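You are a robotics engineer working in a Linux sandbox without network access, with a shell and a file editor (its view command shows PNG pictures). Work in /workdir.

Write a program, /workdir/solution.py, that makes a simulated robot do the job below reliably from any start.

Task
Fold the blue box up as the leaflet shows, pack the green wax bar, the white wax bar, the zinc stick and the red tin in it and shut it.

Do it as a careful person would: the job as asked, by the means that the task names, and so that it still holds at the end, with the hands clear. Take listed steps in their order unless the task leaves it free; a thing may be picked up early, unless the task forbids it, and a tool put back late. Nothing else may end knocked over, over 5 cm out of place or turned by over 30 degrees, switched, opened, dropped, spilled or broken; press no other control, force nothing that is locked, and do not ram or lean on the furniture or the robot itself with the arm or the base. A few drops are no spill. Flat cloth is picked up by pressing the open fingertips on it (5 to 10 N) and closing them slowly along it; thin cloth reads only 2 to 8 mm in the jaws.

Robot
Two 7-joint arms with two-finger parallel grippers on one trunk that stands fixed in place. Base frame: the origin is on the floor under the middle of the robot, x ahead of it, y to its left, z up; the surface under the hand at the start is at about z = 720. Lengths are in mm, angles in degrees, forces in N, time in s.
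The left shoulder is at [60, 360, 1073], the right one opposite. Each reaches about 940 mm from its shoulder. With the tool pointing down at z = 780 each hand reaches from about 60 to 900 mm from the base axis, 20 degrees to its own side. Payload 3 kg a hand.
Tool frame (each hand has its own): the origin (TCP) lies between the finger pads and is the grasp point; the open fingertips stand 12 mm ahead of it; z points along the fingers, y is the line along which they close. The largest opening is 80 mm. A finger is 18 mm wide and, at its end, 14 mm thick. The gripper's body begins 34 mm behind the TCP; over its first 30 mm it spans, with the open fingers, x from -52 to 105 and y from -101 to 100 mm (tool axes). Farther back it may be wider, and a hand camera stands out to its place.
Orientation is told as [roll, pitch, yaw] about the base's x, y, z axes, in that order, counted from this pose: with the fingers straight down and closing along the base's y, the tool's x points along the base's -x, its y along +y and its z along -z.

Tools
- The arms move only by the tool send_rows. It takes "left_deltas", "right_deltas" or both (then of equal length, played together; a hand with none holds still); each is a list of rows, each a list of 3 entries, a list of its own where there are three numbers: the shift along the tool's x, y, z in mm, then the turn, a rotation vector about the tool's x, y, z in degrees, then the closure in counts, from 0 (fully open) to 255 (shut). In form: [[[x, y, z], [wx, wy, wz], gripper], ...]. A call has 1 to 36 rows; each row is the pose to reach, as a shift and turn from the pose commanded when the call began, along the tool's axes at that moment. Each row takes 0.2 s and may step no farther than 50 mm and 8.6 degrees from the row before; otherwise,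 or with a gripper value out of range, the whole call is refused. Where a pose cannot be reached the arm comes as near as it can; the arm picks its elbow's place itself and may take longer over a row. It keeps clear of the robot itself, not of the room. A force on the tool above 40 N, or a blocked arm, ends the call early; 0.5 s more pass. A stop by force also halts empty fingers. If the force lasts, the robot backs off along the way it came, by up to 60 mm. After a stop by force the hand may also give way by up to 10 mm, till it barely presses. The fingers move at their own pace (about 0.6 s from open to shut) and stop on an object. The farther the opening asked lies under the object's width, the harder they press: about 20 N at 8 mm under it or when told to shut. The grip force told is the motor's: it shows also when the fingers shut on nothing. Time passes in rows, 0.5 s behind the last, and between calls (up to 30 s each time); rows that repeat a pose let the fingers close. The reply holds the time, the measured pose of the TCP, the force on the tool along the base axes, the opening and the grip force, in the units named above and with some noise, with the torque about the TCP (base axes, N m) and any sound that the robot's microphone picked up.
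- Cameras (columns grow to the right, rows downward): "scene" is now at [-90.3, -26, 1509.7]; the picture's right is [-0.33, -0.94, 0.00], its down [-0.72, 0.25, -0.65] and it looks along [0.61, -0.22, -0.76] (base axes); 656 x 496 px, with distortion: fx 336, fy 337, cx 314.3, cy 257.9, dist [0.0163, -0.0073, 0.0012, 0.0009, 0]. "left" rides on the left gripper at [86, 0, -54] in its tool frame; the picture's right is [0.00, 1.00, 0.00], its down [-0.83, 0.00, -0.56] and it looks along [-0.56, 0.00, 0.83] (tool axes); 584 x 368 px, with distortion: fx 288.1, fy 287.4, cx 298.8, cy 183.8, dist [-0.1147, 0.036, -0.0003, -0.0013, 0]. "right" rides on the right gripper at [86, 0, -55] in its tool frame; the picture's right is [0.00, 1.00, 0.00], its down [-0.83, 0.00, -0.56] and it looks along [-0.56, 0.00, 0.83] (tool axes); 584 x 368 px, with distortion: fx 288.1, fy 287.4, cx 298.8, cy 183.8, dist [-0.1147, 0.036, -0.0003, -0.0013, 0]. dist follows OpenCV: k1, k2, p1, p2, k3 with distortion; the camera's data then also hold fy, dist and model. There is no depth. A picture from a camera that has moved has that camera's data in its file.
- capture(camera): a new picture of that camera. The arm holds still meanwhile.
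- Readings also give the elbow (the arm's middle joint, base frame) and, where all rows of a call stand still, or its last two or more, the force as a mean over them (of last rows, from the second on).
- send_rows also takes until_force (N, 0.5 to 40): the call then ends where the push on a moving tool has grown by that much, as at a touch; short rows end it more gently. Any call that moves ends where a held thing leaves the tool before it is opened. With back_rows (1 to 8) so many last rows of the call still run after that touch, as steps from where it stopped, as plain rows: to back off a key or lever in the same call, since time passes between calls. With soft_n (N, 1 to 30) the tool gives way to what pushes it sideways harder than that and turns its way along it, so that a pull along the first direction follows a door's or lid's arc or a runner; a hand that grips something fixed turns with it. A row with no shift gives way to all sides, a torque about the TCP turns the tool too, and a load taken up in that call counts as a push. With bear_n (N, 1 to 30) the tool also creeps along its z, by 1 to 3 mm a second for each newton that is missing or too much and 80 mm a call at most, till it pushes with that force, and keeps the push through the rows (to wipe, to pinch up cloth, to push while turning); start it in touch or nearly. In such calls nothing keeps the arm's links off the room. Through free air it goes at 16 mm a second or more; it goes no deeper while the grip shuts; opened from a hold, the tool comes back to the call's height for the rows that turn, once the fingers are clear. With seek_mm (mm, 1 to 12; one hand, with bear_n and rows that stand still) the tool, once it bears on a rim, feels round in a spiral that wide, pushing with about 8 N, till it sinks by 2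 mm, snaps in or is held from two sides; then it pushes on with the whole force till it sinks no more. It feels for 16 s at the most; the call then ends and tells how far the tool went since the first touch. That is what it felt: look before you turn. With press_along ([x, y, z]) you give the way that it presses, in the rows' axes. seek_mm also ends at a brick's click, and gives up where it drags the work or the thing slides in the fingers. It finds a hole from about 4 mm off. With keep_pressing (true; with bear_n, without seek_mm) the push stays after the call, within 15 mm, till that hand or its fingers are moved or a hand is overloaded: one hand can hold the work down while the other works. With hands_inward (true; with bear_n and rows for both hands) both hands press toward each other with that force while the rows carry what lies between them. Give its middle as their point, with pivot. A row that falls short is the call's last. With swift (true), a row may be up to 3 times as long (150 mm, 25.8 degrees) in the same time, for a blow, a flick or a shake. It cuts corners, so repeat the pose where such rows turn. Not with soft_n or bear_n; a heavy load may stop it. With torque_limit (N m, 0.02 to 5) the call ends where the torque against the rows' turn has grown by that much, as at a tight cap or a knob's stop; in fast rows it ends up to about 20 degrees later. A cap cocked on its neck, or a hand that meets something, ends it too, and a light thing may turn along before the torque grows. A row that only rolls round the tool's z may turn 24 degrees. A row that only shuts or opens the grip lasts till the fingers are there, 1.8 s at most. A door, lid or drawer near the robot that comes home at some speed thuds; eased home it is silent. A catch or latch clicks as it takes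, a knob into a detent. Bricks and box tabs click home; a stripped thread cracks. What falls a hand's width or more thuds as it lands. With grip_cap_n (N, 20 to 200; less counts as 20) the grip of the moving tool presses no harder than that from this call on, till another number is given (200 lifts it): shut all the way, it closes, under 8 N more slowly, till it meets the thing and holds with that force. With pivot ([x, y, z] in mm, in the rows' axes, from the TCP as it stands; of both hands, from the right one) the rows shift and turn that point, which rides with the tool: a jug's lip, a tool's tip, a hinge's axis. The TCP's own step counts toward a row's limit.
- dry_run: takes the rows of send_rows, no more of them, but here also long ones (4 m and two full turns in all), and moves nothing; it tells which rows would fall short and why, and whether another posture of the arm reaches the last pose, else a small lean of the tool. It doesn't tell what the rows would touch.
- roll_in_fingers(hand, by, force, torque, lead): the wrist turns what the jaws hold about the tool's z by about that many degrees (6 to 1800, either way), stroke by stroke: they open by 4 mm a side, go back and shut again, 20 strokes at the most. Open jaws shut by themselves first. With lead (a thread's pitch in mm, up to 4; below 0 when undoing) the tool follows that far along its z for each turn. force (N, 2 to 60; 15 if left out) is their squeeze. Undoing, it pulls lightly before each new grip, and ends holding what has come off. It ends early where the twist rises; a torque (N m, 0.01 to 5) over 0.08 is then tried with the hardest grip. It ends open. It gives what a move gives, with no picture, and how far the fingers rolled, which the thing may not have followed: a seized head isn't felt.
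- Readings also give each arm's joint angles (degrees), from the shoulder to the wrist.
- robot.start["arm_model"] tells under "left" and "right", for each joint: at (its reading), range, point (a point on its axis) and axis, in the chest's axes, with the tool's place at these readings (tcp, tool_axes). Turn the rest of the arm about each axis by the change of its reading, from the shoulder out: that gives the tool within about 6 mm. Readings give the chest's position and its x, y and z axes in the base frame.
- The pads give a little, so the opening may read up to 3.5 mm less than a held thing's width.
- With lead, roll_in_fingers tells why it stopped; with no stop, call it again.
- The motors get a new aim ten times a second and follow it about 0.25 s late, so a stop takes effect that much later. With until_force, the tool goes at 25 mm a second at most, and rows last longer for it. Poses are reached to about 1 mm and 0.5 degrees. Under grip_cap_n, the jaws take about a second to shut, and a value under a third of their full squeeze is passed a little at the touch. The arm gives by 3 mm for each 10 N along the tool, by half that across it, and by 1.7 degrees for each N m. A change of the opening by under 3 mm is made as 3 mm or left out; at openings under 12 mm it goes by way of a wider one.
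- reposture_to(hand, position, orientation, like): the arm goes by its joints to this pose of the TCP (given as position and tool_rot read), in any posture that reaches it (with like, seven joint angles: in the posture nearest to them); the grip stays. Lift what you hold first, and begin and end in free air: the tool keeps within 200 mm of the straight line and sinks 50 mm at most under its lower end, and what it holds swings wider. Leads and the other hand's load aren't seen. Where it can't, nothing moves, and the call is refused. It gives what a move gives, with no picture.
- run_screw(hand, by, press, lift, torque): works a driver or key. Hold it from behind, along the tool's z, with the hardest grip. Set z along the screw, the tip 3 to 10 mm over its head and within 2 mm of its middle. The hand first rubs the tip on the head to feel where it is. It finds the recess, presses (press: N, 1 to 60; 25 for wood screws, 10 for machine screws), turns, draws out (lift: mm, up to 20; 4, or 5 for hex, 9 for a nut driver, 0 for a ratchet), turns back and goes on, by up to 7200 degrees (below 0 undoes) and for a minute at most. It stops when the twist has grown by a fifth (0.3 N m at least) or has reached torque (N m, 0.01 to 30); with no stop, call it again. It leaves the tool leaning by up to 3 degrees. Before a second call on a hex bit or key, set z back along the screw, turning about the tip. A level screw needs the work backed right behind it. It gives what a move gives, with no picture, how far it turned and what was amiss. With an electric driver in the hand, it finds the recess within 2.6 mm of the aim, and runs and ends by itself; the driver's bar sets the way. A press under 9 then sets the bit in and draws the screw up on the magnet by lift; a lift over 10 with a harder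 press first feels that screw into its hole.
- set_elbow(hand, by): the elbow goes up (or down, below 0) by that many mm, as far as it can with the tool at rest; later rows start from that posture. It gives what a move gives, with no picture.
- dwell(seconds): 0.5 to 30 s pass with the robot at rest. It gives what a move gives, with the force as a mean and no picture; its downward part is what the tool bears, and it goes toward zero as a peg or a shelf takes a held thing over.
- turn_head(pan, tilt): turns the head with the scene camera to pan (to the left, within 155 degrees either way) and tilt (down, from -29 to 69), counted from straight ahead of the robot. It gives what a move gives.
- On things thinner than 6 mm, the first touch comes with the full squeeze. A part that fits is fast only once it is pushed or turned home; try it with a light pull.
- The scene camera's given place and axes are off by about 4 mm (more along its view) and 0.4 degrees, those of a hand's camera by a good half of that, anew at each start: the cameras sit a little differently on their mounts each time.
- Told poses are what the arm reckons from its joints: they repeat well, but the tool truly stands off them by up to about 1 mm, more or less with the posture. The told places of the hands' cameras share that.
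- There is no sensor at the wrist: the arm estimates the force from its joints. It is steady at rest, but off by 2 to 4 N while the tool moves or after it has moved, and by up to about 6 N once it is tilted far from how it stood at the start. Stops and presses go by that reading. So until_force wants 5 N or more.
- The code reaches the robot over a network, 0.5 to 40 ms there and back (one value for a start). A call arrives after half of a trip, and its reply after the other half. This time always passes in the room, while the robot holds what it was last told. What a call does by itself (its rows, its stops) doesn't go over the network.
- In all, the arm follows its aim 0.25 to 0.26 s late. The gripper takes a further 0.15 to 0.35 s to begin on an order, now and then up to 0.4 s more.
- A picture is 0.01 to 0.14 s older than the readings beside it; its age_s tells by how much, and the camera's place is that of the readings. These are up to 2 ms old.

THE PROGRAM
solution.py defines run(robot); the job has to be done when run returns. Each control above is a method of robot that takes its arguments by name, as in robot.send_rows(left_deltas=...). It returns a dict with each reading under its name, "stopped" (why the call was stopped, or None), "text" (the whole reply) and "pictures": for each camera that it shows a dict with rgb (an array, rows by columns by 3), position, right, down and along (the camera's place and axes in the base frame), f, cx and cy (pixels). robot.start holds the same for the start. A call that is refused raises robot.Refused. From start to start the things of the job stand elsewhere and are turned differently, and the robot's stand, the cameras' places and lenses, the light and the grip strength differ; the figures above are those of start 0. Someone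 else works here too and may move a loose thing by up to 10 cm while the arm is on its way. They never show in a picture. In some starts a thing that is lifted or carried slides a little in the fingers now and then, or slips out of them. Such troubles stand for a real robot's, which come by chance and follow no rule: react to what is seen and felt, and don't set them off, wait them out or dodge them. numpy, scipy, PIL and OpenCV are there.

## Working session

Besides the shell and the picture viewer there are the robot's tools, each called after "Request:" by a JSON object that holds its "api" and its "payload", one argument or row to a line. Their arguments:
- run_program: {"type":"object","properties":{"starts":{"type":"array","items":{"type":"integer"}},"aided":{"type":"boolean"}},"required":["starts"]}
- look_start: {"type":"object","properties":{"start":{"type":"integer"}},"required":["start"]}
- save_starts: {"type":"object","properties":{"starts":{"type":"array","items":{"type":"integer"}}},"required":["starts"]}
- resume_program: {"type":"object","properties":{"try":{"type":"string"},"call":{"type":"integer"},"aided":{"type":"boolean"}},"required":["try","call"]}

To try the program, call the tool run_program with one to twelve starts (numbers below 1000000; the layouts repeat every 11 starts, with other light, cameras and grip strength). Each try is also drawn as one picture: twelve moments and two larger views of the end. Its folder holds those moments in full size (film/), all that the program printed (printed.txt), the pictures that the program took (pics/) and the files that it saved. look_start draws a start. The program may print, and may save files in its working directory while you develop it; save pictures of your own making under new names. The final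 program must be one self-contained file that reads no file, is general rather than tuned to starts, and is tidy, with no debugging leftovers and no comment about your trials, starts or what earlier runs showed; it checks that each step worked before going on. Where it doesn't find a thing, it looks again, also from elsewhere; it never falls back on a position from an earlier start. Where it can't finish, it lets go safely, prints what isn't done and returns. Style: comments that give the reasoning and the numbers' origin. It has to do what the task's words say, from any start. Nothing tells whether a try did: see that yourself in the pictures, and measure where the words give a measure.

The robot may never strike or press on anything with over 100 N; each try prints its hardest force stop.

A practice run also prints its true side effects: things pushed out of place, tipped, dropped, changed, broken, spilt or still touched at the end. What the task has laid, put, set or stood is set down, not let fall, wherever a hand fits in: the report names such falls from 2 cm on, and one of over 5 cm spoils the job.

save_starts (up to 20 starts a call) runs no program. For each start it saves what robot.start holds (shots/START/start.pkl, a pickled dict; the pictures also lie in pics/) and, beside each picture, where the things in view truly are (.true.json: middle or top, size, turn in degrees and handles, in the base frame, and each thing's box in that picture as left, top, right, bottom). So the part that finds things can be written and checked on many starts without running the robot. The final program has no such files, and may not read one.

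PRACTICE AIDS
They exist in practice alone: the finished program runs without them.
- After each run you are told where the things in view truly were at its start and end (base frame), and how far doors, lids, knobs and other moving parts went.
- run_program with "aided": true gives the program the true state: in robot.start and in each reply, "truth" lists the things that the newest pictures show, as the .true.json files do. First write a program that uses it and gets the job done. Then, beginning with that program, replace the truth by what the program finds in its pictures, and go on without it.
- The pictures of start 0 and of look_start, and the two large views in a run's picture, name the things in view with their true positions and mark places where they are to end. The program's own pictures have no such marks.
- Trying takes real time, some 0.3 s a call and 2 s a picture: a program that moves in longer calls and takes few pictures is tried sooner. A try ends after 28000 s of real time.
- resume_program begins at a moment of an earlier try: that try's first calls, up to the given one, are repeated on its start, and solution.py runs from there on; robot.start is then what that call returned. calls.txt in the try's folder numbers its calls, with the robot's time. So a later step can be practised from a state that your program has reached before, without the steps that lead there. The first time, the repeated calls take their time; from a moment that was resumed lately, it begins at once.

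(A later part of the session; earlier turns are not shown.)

```bash
cd /workdir; sed -n 1,380p src/6_job.py
```

```text
# ---------------------------------------------------------------- the job

EYE = 340.0  # from this height the hand camera sees the whole blank, at about 1 mm a pixel


class Job:
    def __init__(self, robot):
        self.robot, self.link = robot, Link(robot)
        self.left, self.right = self.link.left, self.link.right
        self.box, self.table, self.stations, self.picture = Box(), None, None, None
        self.bias = np.zeros(3)  # the right hand camera's offset on its mount, in the tool frame
        self.things = [Thing("green wax bar", (75, 48, 24), "green"),
                       Thing("white wax bar", (75, 48, 24), "white"),
                       Thing("zinc stick", (70, 27, 26), "yellow"),
                       Thing("red tin", (48, 48, 22), "red")]
        self.packed = []

    def until(self, aim, done, act, tries=4):
        """Act until a look shows that the aim is reached."""
        for tried in range(tries + 1):
            try:
                if done():
                    return
                if tried < tries:
                    log("==", aim, "t%.0f" % self.link.reply["time"])  # DEV
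                    act()
            except Mishap as mishap:
                print(f"Getting {aim}: {mishap}")
                log("MISHAP", str(mishap)[:70], "|", where(mishap))  # DEV
                self.let_go()
        raise GiveUp(f"could not get {aim}")

    def let_go(self):
        """Unload, open and lift whichever hand is down."""
        for hand in (self.right, self.left):
            for _ in range(3):
                p, R = hand.pose()
                jaw = hand.read("gripper_width")
                if p[2] > TABLE + 165:
                    break
                with suppress(Mishap):
                    hand.move(p + 2 * Z, R, step=4)
                    hand.set_jaw(min(80, jaw + 12) if jaw > 1.5 else 0, grip_cap_n=200)
                    hand.rise(170)
        if self.left.p[1] < 300:
            self.left_aside()

    def left_aside(self):
        """The left hand waits higher than the leaflet stands, out of the camera's view."""
        if self.left.p[1] > 700 and self.right.p[1] > -120:  # the wrists would meet
            self.right.fly(np.array([500, -300, 0.0]), upright(-X), height=290)
        if norm(self.left.p[:2] - [410, 330]) > 5:
            self.left.fly(np.array([410, 330, 0.0]), upright(-X), height=320)

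    def left_away(self):
        """The left hand leaves the whole table to the right one."""
        if self.left.p[1] < 700:
            self.left_aside()
            self.left.fly(np.array([200, 720, 0.0]), upright(rot(Z, 40) @ -X), height=320)

    # ------------------------------------------------------------ looking

    def overview(self, turn=0):
        """The head camera's picture with both arms out of its way."""
        self.left_away()
        aside = rot(Z, turn - 72)
        self.right.fly([*SHOULDER["right"], 0] + aside @ [440, 0, 0],
                       upright(aside @ rot(Z, 32) @ -X), height=290)
        reply = self.robot.capture(camera="scene")
        keep(reply, "scene", "scene", self)  # DEV
        return reply["pictures"]["scene"]

    def photograph(self, point, camera_side):
        """The right hand's picture from straight over that point, the fingers tipped aside."""
        R = leaning(camera_side, -22)
        p = [*point[:2], TABLE + EYE] + 22 * camera_side - R @ CAMERA
        ray = p[:2] - SHOULDER["right"]
        p[:2] = SHOULDER["right"] + ray * np.clip(norm(ray), 370, 700) / norm(ray)  # within reach
        self.right.fly(p, R, 80)
        reply = self.robot.capture(camera="right")
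        keep(reply, "right", "hand", self)  # DEV
        self.picture = Picture(reply["pictures"]["right"], R @ self.bias)
        for k in (-1, 1):  # the pale fingers could pass for the white bar
            self.picture.paint_over(p + [[x, k * y, z] for x in (-11, 11) for y, z in (
                (38, 6), (57, 6), (74, -34), (38, -34))] @ R.T)
        return self.picture

    def easier(self, point, camera_side):
        """That side or its opposite, whichever twists the right wrist less."""
        return min(camera_side, -camera_side,
                   key=lambda side: abs(self.right.twist(point, upright(side))))

    def look(self, *bent):
        """Measure the box from above. If it is not where it was, search for it."""
        box = self.box
        y = 170 if "lid flap" in bent else 50  # from afar, a half raised flap would look flat
        for attempt in range(4):
            known, middle = dict(box.state), box.at(0, y)
            picture = self.photograph(middle, self.easier(middle, box.axes[:, 0]))
            found = box.fit(picture, bent)
            report(self, picture)  # DEV
            if found and norm(box.at(0, y) - middle) < 30:
                return
            if not found:
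                box.state = known
                box.search(Picture(self.overview()) if attempt == 2 else picture, 45)
        raise GiveUp("the box does not look as it should")

    def views(self):
        """Pictures of the whole table: the head camera's, then the hand camera's along an arc."""
        for turn in (0, -35):
            yield Picture(self.overview(turn))
        for swing in (-35, -5, 25, 50):
            place = [*SHOULDER["right"], TABLE] + rot(Z, swing) @ [580, 0, 0]
            if lookup(self.table.room, [place])[0] > 60:
                yield self.photograph(place, rot(Z, swing) @ -Y)

    def look_for(self, thing, trail=()):
        """Measure a thing from straight above: where it was, along its trail, or anywhere."""
        table, free = self.table, self.table.room > 10
        known = [] if thing.place is None else [thing.place, *trail]
        sightings = (thing.place for view in self.views() if thing.spot(view, table, free))
        for place in chain(known, sightings):
            for _ in range(2):
                side = rot(Z, bearing(place[:2] - SHOULDER["right"])) @ -Y
                picture = self.photograph(place, side)
                if not thing.spot(picture, table, free & (norm(GRID - place) < 150)):
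                    break
                thing.measure(picture, table)
                report_thing(thing)  # DEV
                if norm(thing.place - place) < 35:
                    return
                place = thing.place
        raise GiveUp(f"the {thing.name} is nowhere to be seen")

    def survey(self):
        """Find everything with the head camera, and learn how the hand camera sits."""
        box = self.box
        for turn in (0, 25, -35):
            data = self.overview(turn)
            scene = Picture(data)
            hidden = hidden_by_arms(scene, self.link)
            box.search(scene, 180)
            box.refine(scene, ["x", "y", "yaw"], (2, 2, 1, 1))
            with suppress(Mishap):
                table = self.table = Table(scene, hidden, box)
                free = table.room > 0
                # The arms are as white as the one bar.
                found = [thing.spot(scene, table, free & ~(hidden & (thing.colour == "white")))
                         for thing in self.things]
                if all(found) and box.agreement(scene) > 0.55:
                    break
        if self.table is None:
            raise GiveUp("the table does not show")
        from_head = box.at(0, 50)
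        self.until("the blank measured by the hand camera", self.calibrate, self.look)
        error = box.at(0, 50) - from_head
        if norm(error) < 20:  # the head camera's own offset, which shifts the maps alike
            self.table = Table(Picture(data, error), hidden, box)
        for thing in self.things:
            if thing.place is None:
                self.look_for(thing)
        self.table.set_apart(self.things)
        self.stations = self.table.choose_stations()
        log("station", np.unique(list(self.stations.values()), axis=0).tolist(), "bias", self.bias, "head error", error)  # DEV

    def calibrate(self):
        """Seen with the hand turned half round, the blank shifts by twice the camera's offset.

        Its known size tells the camera's height.
        """
        box, seen = self.box, []
        middle = box.at(0, 50)
        side = -self.easier(middle, box.axes[:, 0])
        twist = self.right.twist(middle, upright(side))
        side = rot(Z, np.clip(twist, -140, 140) - twist) @ side
        for camera_side in (side, -side):
            picture = self.photograph(middle, camera_side)
            box.refine(picture, ["x", "y", "z", "yaw"], (6, 5, 4, 3, 2, 1, 1, 1))
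            seen.append(box.at(0, 50))
            agreement, box.state["z"] = box.agreement(picture), 0.0
            if agreement < 0.7:
                return False
        true = np.array([*np.mean(seen, axis=0)[:2], TABLE])
        if norm(true - seen[1]) > 18:
            return False
        self.bias = self.right.R.T @ (true - seen[1])
        box.state["x"] += true[0] - seen[1][0]
        box.state["y"] += true[1] - seen[1][1]
        return True

    # ------------------------------------------------------------ moving things

    def around(self, thing):
        """Points on the card's edges and on the tops of the other things."""
        edges = [np.linspace(outline, np.roll(outline, 1, 0), 24).reshape(-1, 3)
                 for outline, _ in self.box.sheets()]
        tops = [other.place + other.rim(other.yaw, grow) + other.size[2] * Z
                for other in self.things if other is not thing for grow in (0, -10)]
        return np.vstack(edges + tops)

    def choose_grip(self, thing, last, spans, shifts):
        """Tool axes, shift along the thing, width gripped, the jaws' play and the fingers' room.

        The jaws span its width (1) or its length (0). The fingers keep clear of what
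        lies near, and the wrist stays near the twist that it is to have at the last.
        """
        ray, solid = thing.place[:2] - SHOULDER["right"], self.around(thing)
        solid, grips = KDTree(solid[solid[:, 2] > TABLE + 9, :2]), {}
        turns = range(0, 360, 15 if thing.round else 180)
        for span, shift, turn, play in product(spans, shifts, turns, (22, 14, 10, 8)):
            width = thing.size[span]
            if width + play > 80 or abs(shift) > thing.size[1 - span] / 2 - 10:
                continue
            R = upright(rot(Z, thing.yaw + 90 * (1 - span) + turn) @ X)
            middle = thing.place + shift * R[:, 0]
            sweep = [k * (width + FINGER + gap) / 2 for k in (-1, 1) for gap in (0, play)]
            fingers = middle + np.outer(sweep, R[:, 1])
            room = solid.query(fingers[:, :2])[0].min() - FINGER / 2
            twist = self.right.twist(middle, R)
            across_reach = abs(R[:2, 1] @ ray) / norm(ray) * short_of(760, norm(ray))
            cost = (50 * short_of(room, 10) - 10 * play + 4 * abs(shift)
                    + abs(twist - last) + 50 * short_of(145, abs(twist)) + 20 * across_reach
                    + 4 * short_of(lookup(self.table.room, [middle + R @ CAMERA])[0], 0))
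            grips[cost] = R, shift, width, play, room
        return grips[min(grips)]

    def carry(self, thing, goal, camera_side=None, by_ends=False):
        """Take a thing that was just measured, and set its foot down at the goal.

        It travels just high enough to pass the box's walls. If it stands on edge or
        allows no proper grip, it is taken in any way and only laid flat in the open.
        """
        hand, box = self.right, self.box
        last = -45 if camera_side is None else hand.twist(goal, upright(camera_side))
        R, shift, width, play, room = self.choose_grip(thing, last, [0 if by_ends else 1], [0])
        awkward = thing.standing or thing.misses > 1 or room < 0
        if awkward:
            goal, camera_side = self.table.choose_opening(thing.place, self.around(thing)), None
            R, shift, width, play, room = self.choose_grip(thing, -45, [0, 1], range(-24, 25, 8))
            if room < 0 and not thing.standing and self.slide(thing, self.way_out(thing)):
                return
        x, y, _ = box.axes.T @ (thing.place - box.at(0, 0))
        start = thing.place + CARD * Z * (abs(x) < 130 and -155 < y < 266)
        ray, first = start[:2] - SHOULDER["right"], hand.twist(start, R)
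        # Taken by its ends, the stick is set so close to the back wall that the hand has to
        # lean away from the lid.
        lean = -15 if by_ends else 0
        if camera_side is None:
            last = np.clip(first, -100, 100)
            # Beyond its upright reach the hand leans toward its shoulder.
            lean = 25 * ramp(norm(ray), 750, 810) * -np.sign(R[:2, 0] @ ray)
        grip, R = shift * R[:, 0], leaning(R[:, 0], lean)
        # The fingertips stay 11 mm over the thing's foot, and the gripper's body over its top.
        grip += max(16, thing.size[2] - 32) * Z - 7 * R[:, 2]
        log("carry", thing.name, "awkward" * int(awkward), thing.size, shift, width, play, goal)  # DEV
        hand.fly(start + grip, R, width + play, height=170)
        held = self.take(thing, start + grip, None if awkward else width)

        others = [other for other in self.things if other is not thing and other not in self.packed]
        way = self.table.choose_way(thing.place, np.array([*goal[:2], TABLE]), others)
        x, y, _ = ((way - box.at(0, 0)) @ box.axes).T
        past_lid = box["back wall"] > 10 and ((abs(x) < 210) & (y > 60)).any()
        height = 165 if past_lid else 49 if box["left side"] + box["right side"] > 20 else 36
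        height += hand.p[2] - start[2] - grip[2]
        swing = last + bearing(goal[:2] - SHOULDER["right"]) - first - bearing(ray)
        turns = [rot(Z, k * swing) for k in np.linspace(0, 1, len(way))]
        poses = [(p + turn @ grip + height * Z, turn @ R) for p, turn in zip(way, turns)]
        try:
            hand.move(*poses[0], step=12, holding=True)
            hand.path(poses[1:], step=25, turn=6, hold=1, holding=True)
            if hand.read("gripper_width") < held - 4:
                raise Mishap(f"the {thing.name} slipped out of the fingers")
            # A touch well above the goal means that something lies under it.
            short = hand.lower_to(goal + turns[-1] @ grip)
            log("set", thing.name, "short %.1f" % short, hand.read("gripper_width"))  # DEV
            if short > 12 and not awkward:
                hand.path(poses[::-1], step=25, turn=6, holding=True)
                raise Mishap(f"there is no room for the {thing.name} where it should go")
        except Mishap:
            thing.upset, thing.misses = True, 1
            if hand.read("gripper_width") > held - 4:
                hand.lower_to(np.array([*hand.p[:2], TABLE + grip[2]]))
            raise
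        finally:
            thing.place = np.array([*hand.point(-R.T @ grip)[:2], TABLE])
            thing.trail = way[::-4]
        thing.yaw += swing
        hand.move(None, None, min(80, held + 6 + 20 * awkward), hold=3)
        hand.move(hand.p + 30 * Z, step=10)
        if thing.standing:
            self.topple(thing)
        hand.rise(170)

    def take(self, thing, p, width):
        """Go down to p and grip; with no width given, grip whatever depth the fingers reach."""
        hand = self.right
        try:
            hand.move(p + (60 if thing.upset else 30) * Z)
            if hand.lower_to(p) > 4:
                if width:
                    raise Mishap(f"the fingers met something beside the {thing.name}")
                hand.move(hand.pose()[0] + 3 * Z)
            hand.move(None, None, width - 10 if width else 5, hold=6, grip_cap_n=20)
            held = hand.read("gripper_width")
            log("grip", held, hand.read("gripper_force"))  # DEV
            if held < 16 or width and abs(held + 1.5 - width) > 4:  # the pads give 1.5
                raise Mishap(f"the jaws did not get the {thing.name}")
        except Mishap:
            thing.upset, thing.misses = True, thing.misses + 1
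            raise
        thing.misses = 0
        return held

    def way_out(self, thing):
        """The short shift that takes a thing clearest of what hems it in."""
        solid = self.around(thing)
        solid = KDTree(solid[solid[:, 2] > TABLE + 9, :2])
        rim = thing.place + thing.rim(thing.yaw, 0)

        def crowding(shift):
            passed = np.vstack([rim + k * shift for k in (0.3, 0.6, 1)])
            return short_of(solid.query(passed[:, :2])[0], 25).sum()

        return min((rot(Z, turn) @ [18, 0, 0] for turn in range(0, 360, 15)), key=crowding)

    def slide(self, thing, shift):
        """Draw a thing along by its top, unless it lies up on something; tell whether it went."""
        hand, top = self.right, thing.place + (thing.size[2] + TIP) * Z
        hand.fly(top, upright(self.easier(top, self.box.axes[:, 1])), 0, height=170)
        hand.move(top + 50 * Z, hold=2)
        hand.tare()
        low = hand.lower_to(top) < CARD + 4
        if low:
            hand.press(6)
            note(hand, "on top")  # DEV
            hand.move(hand.p + shift, step=1.5, hold=1)
            note(hand, "drawn %s" % shift)  # DEV
            thing.place = thing.place + shift
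        hand.rise(170)
        return low

    def topple(self, thing):
        """Tip a standing thing over, away from the table's edge."""
        hand, (along, across, _) = self.right, rot(Z, thing.yaw).T
        ahead = max(across, -across,
                    key=lambda ahead: lookup(self.table.edge, [thing.place + 60 * ahead])[0])
        _, thickness, height = thing.size
        p = thing.place + (40 - thickness / 2) * ahead + (0.72 * height + TIP) * Z
        hand.fly(p - 8 * ahead, upright(self.easier(p, along)), 80, height=130)
        hand.lower_to(p - 8 * ahead)
        # The pad rises as it pushes, so that the thing tips and does not slide.
        hand.path([(p,), (p + 14 * ahead + 9 * Z,), (p + 38 * ahead + 12 * Z,)], step=3)

    def clear_way(self, name):
        """Plan the box's route to that panel's station, and set aside what is in the way."""
        route = self.table.choose_route(self.box_pose(), self.stations[name])
        coming = dict(list(self.stations.items())[list(WORK).index(name):])
        loose = [thing for thing in self.things if thing not in self.packed]
        for thing in loose:
            def parking():
                others = [other for other in loose if other is not thing]
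                return self.table.choose_parking(thing, others, route, coming)

            def parked():
                self.left_away()
                self.look_for(thing, thing.trail)
                return parking() is None and not thing.standing

            if parking() is not None:
                self.until(f"the {thing.name} out of the way", parked,
                           lambda: self.carry(thing, parking()), tries=8)
                self.look()  # a flight from there straight down to the box could graze the leaflet
        return route

    def box_pose(self):
        return np.array([self.box["x"], self.box["y"], self.box["yaw"]])

    def tow(self, name):
        """Slide the box toward a station, by a side wall or, while it is flat, by its slots."""
```

```bash
cd /workdir; sed -n 381,700p src/6_job.py; cat dev/build.py
```

```text
        hand, box = self.right, self.box
        route = self.clear_way(name)
        walls = [x * HALF_X for side, x in SIDES.items() if box[f"{side} side"] > 70]
        flat, middle, ey = not walls, box.at(0, 0), box.axes[:, 1]
        spot = box.at(0, -62, CARD) if flat else box.at(walls[0], 0, 44)  # above what is packed
        swings = route[:, 2] - box["yaw"]
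        swings += flat * np.clip(swings, -3, 3)  # the fingers' play in the slots
        frames = [(np.array([x, y, TABLE]), rot(Z, swing))
                  for (x, y, _), swing in zip(route, swings)]

        def stretch(side):
            """How far the wrist can follow the route, and how easily."""
            twists = np.abs([hand.twist(origin + turn @ (spot - middle), upright(turn @ side))
                             for origin, turn in frames])
            return np.cumprod(twists < 135).sum(), -twists.max()

        side = max(ey, -ey, key=stretch)
        frames = frames[:stretch(side)[0]]
        if flat:
            # Trailing fingertips slide, and leading ones dig in; but the wrist needs room.
            origin, turn = frames[-1]
            forward = (origin + turn @ (spot - middle) - spot) @ ey < -2 * abs(swings[-1])
            lean = -22 if forward and norm(box.at(0, -145)[:2] - SHOULDER["right"]) > 370 else 22
            hand.hold_down(spot, side, lean * side @ ey, 76, 11, height=170)
        else:
            hand.fly(spot, upright(side), 30, height=170)
            hand.move(spot + 25 * Z)
            hand.lower_to(spot)
            hand.move(None, None, 0, hold=5, grip_cap_n=20)
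        way = [(origin + turn @ (hand.p - middle), turn @ hand.R) for origin, turn in frames]
        try:
            hand.path(way, step=12, turn=4, hold=1, until_force=26)
        finally:
            reached = np.argmin([norm(p - hand.pose()[0]) for p, _ in way])
            box.state.update(zip(("x", "y", "yaw"), route[reached]))
        note(hand, "towed")  # DEV
        hand.set_jaw(max(hand.jaw, 30))
        hand.rise(130)

    def ready_for(self, name):
        """Whether the box lies nearly as well for the work on that panel as at its station."""
        pose, station = self.box_pose(), self.stations[name]
        return (norm((pose - station)[:2]) < 20 and abs(wrap(pose[2] - station[2])) < 7
                and self.table.lack(pose, name) < self.table.lack(station, name) + 12)

    def settle(self, name):
        """Make sure, from the newest look, that the box is ready and nothing lies near it."""
        def tow_and_look():
            try:
                self.tow(name)
            except Mishap as mishap:
                print(f"Sliding the box: {mishap}")
                self.let_go()
            self.look()

        x, y, _ = np.moveaxis((GRID - self.box.at(0, 0)) @ self.box.axes, -1, 0)
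        near = (abs(x) < 200) & (abs(y - 35) < 305) & (self.table.room > 25)
        picture = self.picture
        for thing in self.things:
            seen = Thing(thing.name, thing.flat, thing.colour)
            # Cut by the picture's edge, a thing seems shifted by up to half its length.
            if (thing not in self.packed and seen.spot(picture, self.table, near)
                    and norm(seen.place - thing.place) > thing.flat[0] / 2):
                self.left_away()
                self.look_for(thing, [seen.place])
                self.look()
                self.clear_way(name)
        self.until("the box to where both arms reach it", lambda: self.ready_for(name),
                   tow_and_look, tries=10)

    # ------------------------------------------------------------ the leaflet's steps

    def fold(self, name, along, final, enough, hold):
        """Bend a panel to the final angle, until it rests at no less than enough.

        The right hand works that far along its crease; the left one pins the blank at y = hold.
        """
        box, starts = self.box, 2
        ears = [ear for ear in EARS if PANELS[ear].parent == name]

        def camera_side():
            if PANELS[name].out[0]:
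                return box.axes[:, 1]  # away from the left hand
            return self.easier(box.at(*PANELS[name].hinge), box.axes[:, 0])

        def done():
            self.left_aside()
            self.look(name, *ears)
            return box[name] >= enough

        def act():
            nonlocal starts
            self.settle(name)
            if starts and box[name] < 65:
                # From above, a started panel looks much like a flat one, so the grip has to tell.
                held = start_fold(self.right, box, name, along, camera_side())
                starts = 0 if held else starts - 1
                return
            starts = 2
            self.left_aside()
            waiting = box.at(0, 200), upright(camera_side()), 0, 130
            self.right.fly(*waiting)
            lean = 15 if hold < -50 else 5
            self.left.hold_down(box.at(0, hold, CARD), -box.axes[:, 1], lean, 80, 29)
            push_over(self.right, box, name, along, camera_side(), final)
            self.right.fly(*waiting)

        self.until(f"the {name} folded up", done, act, tries=18)

    def raise_sides(self):
        self.clear_way("left side")
        for side in SIDES:
            self.fold(f"{side} side", 45 * Y, 152, 85, -100)

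    def fold_ears(self, end):
        box, names = self.box, [f"{side} {end} ear" for side in SIDES]

        def done():
            self.left_aside()
            self.look(*names)
            return min(box[name] for name in names) >= 78

        def act():
            due = [name for name in WORK if name in names and box[name] < 78]
            self.settle(due[0])
            self.left_aside()
            if end == "front":
                self.right.hold_down(box.at(0, 135, CARD), box.axes[:, 1], 15, 80, 22)
            else:
                self.hold_front_wall()
            for name in filter(self.ready_for, due):
                fold_ear(self.left if end == "front" else self.right, box, name.split()[0], end)

        self.until(f"the {end} ears folded in", done, act, tries=5)

    def hold_front_wall(self, lean=36):
        """The left hand pins the tray by its doubled front wall, leaning out of the other's way.

        The fingertips hold on the wall's outer edge, but would slide off its inner one.
        """
        box, ey = self.box, self.box.axes[:, 1]
        self.right.fly(box.at(0, 170), upright(box.axes[:, 0]), height=200)
        top = box.at(0, -HALF_Y - WALL * cos(box["front wall"]), WALL + CARD)
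        self.left.hold_down(top + 1.5 * ey, -ey, lean, 80)
        note(self.left, "wall top")  # DEV

    def lock_front_wall(self):
        box, pressed = self.box, False

        def standing():
            return box["front wall"] > 80 and box["inner wall"] > 80

        def done():
            self.left_aside()
            self.look("front wall")
            return standing() and pressed

        def act():
            nonlocal pressed
            pressed = False
            self.settle("front wall")
            self.left_aside()
            if standing():  # a push on the wall's top clicks the tabs home
                self.hold_front_wall(lean=0)
                pressed = True
            elif box["inner wall"] < 15:
                # The wall top is too narrow to stay flat, so the bend centres on its middle.
                self.right.fly(box.at(0, 200), upright(box.axes[:, 1]), height=130)
                start_fold(self.left, box, "inner wall", 0 * X, box.axes[:, 0], 5)
            else:
                roll_front_wall(self.left, self.right, box)

        self.until("the front wall rolled over and locked", done, act, tries=14)

    def fold_lid(self):
        """Wings and flap are creased against the table, before the back wall lifts them off it."""
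        box = self.box
        self.fold("right lid wing", 52 * Y, 158, 89, 0)
        self.fold("left lid wing", 55 * Y, 158, 89, -20)  # the right forearm comes nearer here
        self.fold("lid flap", 0 * X, 102, 50, 0)
        self.clear_way("back wall")

        def done():
            self.left_aside()
            self.look("back wall")
            return box["back wall"] > 27

        def act():
            self.settle("back wall")
            self.left_aside()
            self.hold_front_wall()
            raise_back_wall(self.right, box)

        self.until("the back wall raised", done, act)

    def pack(self):
        """The bars lie along the sides, the stick along the back, the tin between the bars."""
        box = self.box
        green, white, stick, tin = self.things
        self.left_away()

        def put(thing, x, y, camera_side, by_ends=False):
            def done():
                self.look()
                self.look_for(thing, thing.trail)
                askew = wrap(2 * (thing.yaw - box["yaw"] - 90 * (not by_ends))) / 2
                # A bar may as well lie nearer its wall, since both are shifted afterwards.
                off = min(norm(thing.place - box.at(k * x, y)) for k in np.linspace(1, 1.6, 7))
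                return (off < 6 and (thing.round or abs(askew) < 7)
                        and not thing.standing and not thing.misses)

            def act():
                self.carry(thing, box.at(x, y, CARD), box.axes @ camera_side, by_ends)

            self.until(f"the {thing.name} packed", done, act, tries=10)
            self.packed.append(thing)

        put(green, -42, -11, Y)
        put(white, 42, -11, Y)
        lane = self.part_bars(green, white)
        put(stick, 0, 46, Y, by_ends=True)
        put(tin, lane, -11, X)

    def part_bars(self, *bars):
        """The fingers needed room beside the bars; now the tin needs it between them.

        Each bar goes 53 mm from the middle: from 59 on, a lid wing would land on it.
        Tells where the lane between them lies.
        """
        hand, box, aim, most = self.right, self.box, 53, 57

        def offset(bar):
            return (bar.place - box.at(0, 0)) @ box.axes[:, 0]

        def done():
            self.look()
            for bar in bars:
                self.look_for(bar)
            left, right = map(offset, bars)
            return right - left > 2 * aim - 4 and max(-left, right) < most

        def act():
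            ex, ey, _ = box.axes.T
            if max(abs(offset(bar)) for bar in bars) > aim - 4:  # only a correction is left
                bar = max(bars, key=lambda bar: abs(abs(offset(bar)) - aim))
                self.slide(bar, (aim * np.sign(offset(bar)) - offset(bar)) * ex)
                return
            # The shut fingers push slowly; opening the jaws instead would fling the bars.
            gap, reach = (bars[0].place + bars[1].place) / 2 + 27 * Z, aim - 24 - FINGER
            hand.fly(gap, upright(ey), 0, height=170)
            hand.move(gap + 25 * Z)
            if hand.lower_to(gap) > 4:
                raise Mishap("the fingers did not get between the wax bars")
            for x in (-reach, reach, 0):
                hand.move(box.at(x, -11, 27), step=2, hold=1)
                note(hand, "part")  # DEV
            hand.rise(170)

        self.until("the wax bars pushed apart", done, act, tries=6)
        return np.mean([*map(offset, bars)])

    def shut(self):
        box = self.box

        def done():
            self.left_aside()
            self.look("back wall")
            # Shut is 180; the pale band along the lid's edge makes it read up to 7 less.
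            return box["back wall"] + box["lid"] > 169

        def act():
            self.settle("back wall")
            self.left_aside()
            shut_lid(self.right, self.left, box)

        self.until("the lid shut", done, act)

    def steps(self):
        return [("find the box and the things", self.survey),
                ("raise the sides", self.raise_sides),
                ("fold the front ears in", lambda: self.fold_ears("front")),
                ("roll the front wall over", self.lock_front_wall),
                ("fold the back ears in", lambda: self.fold_ears("back")),
                ("fold the wings, the flap and the back wall", self.fold_lid),
                ("pack the four things", self.pack),
                ("shut the lid", self.shut)]


def run(robot):
    robot = spy(robot)  # DEV
    job = Job(robot)
    steps = job.steps()
    steps = resume(job, steps)  # DEV
    try:
        while steps:
            checkpoint(job, steps)  # DEV
            steps[0][1]()
            steps.pop(0)
        print("The box is folded, packed and shut.")
    except (GiveUp, Mishap, robot.Refused) as trouble:
        print(f"Stopped: {trouble}. Not done: " + "; ".join(name for name, _ in steps) + ".")
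        log(traceback.format_exc())  # DEV
    try:
        job.let_go()
    except (Mishap, robot.Refused) as trouble:
        print(f"The hands could not be moved clear: {trouble}")
"""build.py final | build.py [stop=N] [from=RUN:CALL] [extra=file]"""
import sys,glob,base64,py_compile,os
os.chdir('/workdir'); o=dict(a.split('=') for a in sys.argv[1:] if '=' in a)
s=''.join(open(f).read() for f in sorted(glob.glob('src/[0-9]*.py')))
if 'final' in sys.argv: s=''.join(l for l in s.splitlines(True) if not l.rstrip().endswith('# DEV'))
else:
    st=None
    if 'from' in o:
        r,c=o['from'].split(':'); d=glob.glob('runs/%s*'%r)[0]; st=[base64.b64encode(open(d+'/'+f,'rb').read()) for f in('c%03d.pkl'%int(c),'table.z')]; print(d)
    s+=open('dev/dbg.py').read()+'STOP=%s\nSTATE=%r\n'%(o.get('stop',0),st)+(open(o['extra']).read() if 'extra' in o else '')
open('solution.py','w').write(s); py_compile.compile('solution.py',doraise=True); print(len(s.splitlines()),'lines')
```

```bash
cd /workdir; cat dev/dbg.py; cat dev/kin.py; ls runs | tail -30; ls runs/124_start262 | head -80
```

```text
# ---- DEV ONLY
import pickle, time, traceback, zlib, base64
_log=open('log.txt','w',buffering=1)
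np.set_printoptions(precision=1,suppress=True,linewidth=200)
_calls=open('calls.pkl','wb')
def log(*a): print(*a,file=_log)
def truth(rep): return {t['name'].replace('blue box ',''):t for t in rep.get('truth') or []}
class _D: n=0; T={}; job=None; steps=None; shot={}
_N=['left side','right side','left front ear','right front ear','front wall','wall top','inner wall','left back ear','right back ear','back wall','lid','left lid wing','right lid wing','lid flap']
_A=[' S','/',' FE','/',' F','/','/',' BE','/',' B','/',' W','/',' fl']
def _ang(g): return re.sub(r' [A-Za-z]+[-0?/]+(?= |$)','',''.join(a+('%.0f'%g(n) if g(n) is not None else '?') for a,n in zip(_A,_N)))
def _tr(T=None):
    if T is None:
        T=_D.T; b=T.get('blue box'); s=''
        if b:
            p=np.array([*b['centre'][:2],b['yaw'],b.get('tilt',0)])
            if abs(p-_D.shot.get('p',0)).max()>1.5: _D.shot['p']=p; s='[%d %d %d]'%tuple(p[:3])+(' tilt%d'%p[3] if p[3]>1 else '')
        for n,a in zip(_N,_S):
            if n in T and abs(T[n]['now']-_D.shot.get(n,0))>2: _D.shot[n]=T[n]['now']; s+=' %s%.0f'%(a,T[n]['now'])
        return s
    b=T.get('blue box'); return (b and '[%d %d %d]'%(*b['centre'][:2],b['yaw'])+(' tilt%d'%b['tilt'] if b.get('tilt',0)>1 else '') or '')+_ang(lambda n:T[n]['now'] if n in T else None)
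_S='Sl Sr FEl FEr F T I BEl BEr B L Wl Wr fl'.split()
class Spy:
    def __init__(s,r): s.r=r; s.start=r.start; s.Refused=r.Refused
    def __getattr__(s,k):
        def f(**kw):
            _D.n+=1; rep=getattr(s.r,k)(**kw); _D.T=truth(rep); pickle.dump((_D.n,k,kw,{a:b for a,b in rep.items() if a!='pictures'}),_calls); _calls.flush()
            x=' | '.join(l for l in rep['text'].split('\n') if l and not l.startswith(('time','left_','right_','chest','head','left joints','right joints','stops so far')))
            x=re.sub(r'stopped in |; the commanded pose[^|]*| hand| on the tool| by as much as was asked| .the readings are from after the stop.','',x)
            if x and k!='capture': log('   !',_D.n,x[:150])
            return rep
        return f
def keep(rep,cam,tag,job):
    pic=dict(rep['pictures'][cam]); pic['rgb']=cv2.imencode('.png',np.asarray(pic['rgb'],np.uint8))[1]
    pickle.dump(dict(pic=pic,truth=truth(rep),state=dict(job.box.state),bias=job.right.R@job.bias),open('d%03d_%s.pkl'%(_D.n,tag),'wb'))
    if job.stations is not None: checkpoint(job,None)
def report(job,pic):
    b=job.box; T=_D.T; t=T.get('blue box'); s=''
    for n,a in zip(_N,_S):
        if abs(b[n]-_D.shot.get('e'+n,0))>3: _D.shot['e'+n]=b[n]; s+=' %s%.0f'%(a,b[n])
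    e=t and np.array([b['x']-t['centre'][0],b['y']-t['centre'][1],wrap(b['yaw']-t['yaw'])])
    log('look',_D.n,'a%.2f'%b.agreement(pic)+(' [%.0f %.0f %.0f]'%(b['x'],b['y'],wrap(b['yaw'])) if not t else ' ERR%s'%e if abs(e).max()>2 else '')+s,'|',_tr())
def report_thing(t):
    r=_D.T.get(t.name); b=_D.job.box; e=r and np.array([*(t.place[:2]-r['centre'][:2]),wrap(t.yaw-r['yaw'])*(not t.round)])
    log(t.name[:5],_D.n,'%.2f'%t.score,*(['UPSET',t.fits,t.size,r and (r['centre'][2],r.get('tilt'))] if t.upset else []),'(%.0f %.0f)'%tuple(((t.place-b.at(0,0))@b.axes)[:2]),*(('ERR',e) if r and abs(e).max()>2.2 else ()))
def where(m): return ' < '.join(f.name for f in traceback.extract_tb(m.__traceback__)[::-1] if f.name not in('until','path','move','act','<lambda>'))
def note(h,tag):
    b=_D.job.box; log('   ',tag,_D.n,h.name[0],'%.0f %.0f %.0f F %.0f %.0f %.0f w%.0f'%(*((h.pose()[0]-b.at(0,0))@b.axes),*(h.force()@b.axes),h.read('gripper_width')),_tr())
def checkpoint(job,steps):
    if steps is not None:
        _D.steps=len(steps); log('#####',steps[0][0],'call',_D.n,'t%.0f'%job.link.reply['time'])
        if len(steps)<=STOP: raise GiveUp('dev stop')
    if job.stations is None: return
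    if not hasattr(_D,'tab'): _D.tab=1; open('table.z','wb').write(zlib.compress(pickle.dumps([np.int16(np.clip(m,-400,400)) for m in(job.table.edge,job.table.room)])))
    pickle.dump(dict(n=_D.n,steps=_D.steps,box=job.box.state,things=[(t.place,t.yaw) for t in job.things],packed=[job.things.index(t) for t in job.packed],bias=job.bias,station=job.stations,
        hands=[(h.p,h.R,h.jaw) for h in(job.left,job.right)],reply={k:v for k,v in job.link.reply.items() if k not in('pictures','truth')}),open('c%03d.pkl'%_D.n,'wb'))
def spy(robot):
    r=Spy(robot)
    if STATE: r.start=pickle.loads(base64.b64decode(STATE[0]))['reply']
    return r
def resume(job,steps):
    _D.job=job
    if not STATE: return steps
    s=pickle.loads(base64.b64decode(STATE[0])); _D.n=s['n']; job.box.state=s['box']; job.bias=s['bias']; job.stations=s['station']; job.packed=[job.things[i] for i in s['packed']]
    job.table=Table.__new__(Table); job.table.edge,job.table.room=[m.astype(float) for m in pickle.loads(zlib.decompress(base64.b64decode(STATE[1])))]
    for t,v in zip(job.things,s['things']): t.place,t.yaw=v
    for h,v in zip((job.left,job.right),s['hands']): h.p,h.R,h.jaw=v
    return steps[-s['steps']:]
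import numpy as np, pickle
from scipy.spatial.transform import Rotation as Rot
_m=pickle.load(open('/workdir/shots/0/start.pkl','rb'))['arm_model']
CH=np.array([0,0,1073.])
def _rod(a,t):
    K=np.array([[0,-a[2],a[1]],[a[2],0,-a[0]],[-a[1],a[0],0]]); return np.eye(3)+np.sin(t)*K+(1-np.cos(t))*K@K
class Arm:
    def __init__(s,h,m=None):
        m=(m or _m)[h]; s.at=np.array(m['at']); s.lo,s.hi=np.array(m['range']).T
        s.pt=np.array(m['point'])+CH; s.ax=np.array(m['axis']); s.ax/=np.linalg.norm(s.ax,axis=1)[:,None]
        s.tcp=np.array(m['tcp'])+CH; s.Rt=np.array(m['tool_axes']).T
    def fk(s,q):
        R=np.eye(3); t=np.zeros(3); P=[];A=[]
        for i in range(7):
            P.append(R@s.pt[i]+t); A.append(R@s.ax[i])
            r=_rod(s.ax[i],np.radians(q[i]-s.at[i])); t=t+R@(s.pt[i]-r@s.pt[i]); R=R@r
        return R@s.tcp+t,R@s.Rt,np.array(P),np.array(A)
    def ik(s,p,R,q,it=40):
        q=np.array(q,float)
        for _ in range(it):
            p0,R0,P,A=s.fk(q)
            e=np.r_[(p-p0)/300,Rot.from_matrix(R@R0.T).as_rotvec()]
            if np.linalg.norm(e)<1e-3: break
            J=np.vstack([np.cross(A,p0-P).T/300,A.T])
            for k in range(3):
                dq=np.degrees(J.T@np.linalg.solve(J@J.T+2e-3*np.eye(6),e))
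                bad=((q<=s.lo)&(dq<0))|((q>=s.hi)&(dq>0))
                if not bad.any(): break
                J[:,bad]=0
            q=np.clip(q+dq*min(1,15/max(np.abs(dq).max(),1e-9)),s.lo,s.hi)
        return q,np.linalg.norm(e[:3])*300,np.degrees(np.linalg.norm(e[3:]))
123_start258
123_start259
123_start260
123_start261
123_start262
123_start263
124_start262
125_start264
125_start265
125_start266
125_start267
125_start268
125_start269
125_start270
125_start271
125_start272
125_start273
125_start274
134_start2004
134_start2014
134_start2023
134_start2066
134_start2075
134_start2095
134_start2105
134_start2114
134_start2129
134_start2142
134_start2150
134_start273
calls.txt
film
film.png
pics
printed.txt
s.png
solution.py
```

```bash
cd /workdir; ls pics start0/pics; ls /tmp/*.png | head -40
```

```text
pics:

start0/pics:
000_left.json
000_left.png
000_right.json
000_right.png
000_scene.json
000_scene.png
/tmp/002_left.png
/tmp/004_left.png
/tmp/006_left.png
/tmp/011_right.png
/tmp/014_right.png
/tmp/a.png
/tmp/b.png
/tmp/c.png
/tmp/ch.png
/tmp/lay.png
/tmp/m.png
/tmp/o.png
```

```bash
cd /workdir; ls runs | head -20; ls dev/keep; ls runs/124_start262/pics | head -5; ls runs/118* | head -30
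```

```text
002_start0
003_start7
004_start7
005_start7
006_start7
007_start7
008_start7
009_start7
010_start7
011_start7
012_start7
013_start7
014_start7
015_start7
016_start6
016_start7
017_start7
018_start6
019_start7
020_start7
base.py
cam.py
chain.py
kin.py
lid.py
lid_sweep.py
prim.py
roll.py
run066.py
two.py
521_scene.json
521_scene.png
runs/118_start206:
c008.pkl
c010.pkl
c024.pkl
c026.pkl
c040.pkl
c042.pkl
c057.pkl
c059.pkl
c073.pkl
c077.pkl
c090.pkl
c105.pkl
c125.pkl
c145.pkl
c157.pkl
c186.pkl
c188.pkl
c207.pkl
c234.pkl
c236.pkl
c273.pkl
c275.pkl
c295.pkl
c321.pkl
c345.pkl
c356.pkl
c380.pkl
c424.pkl
c437.pkl
```

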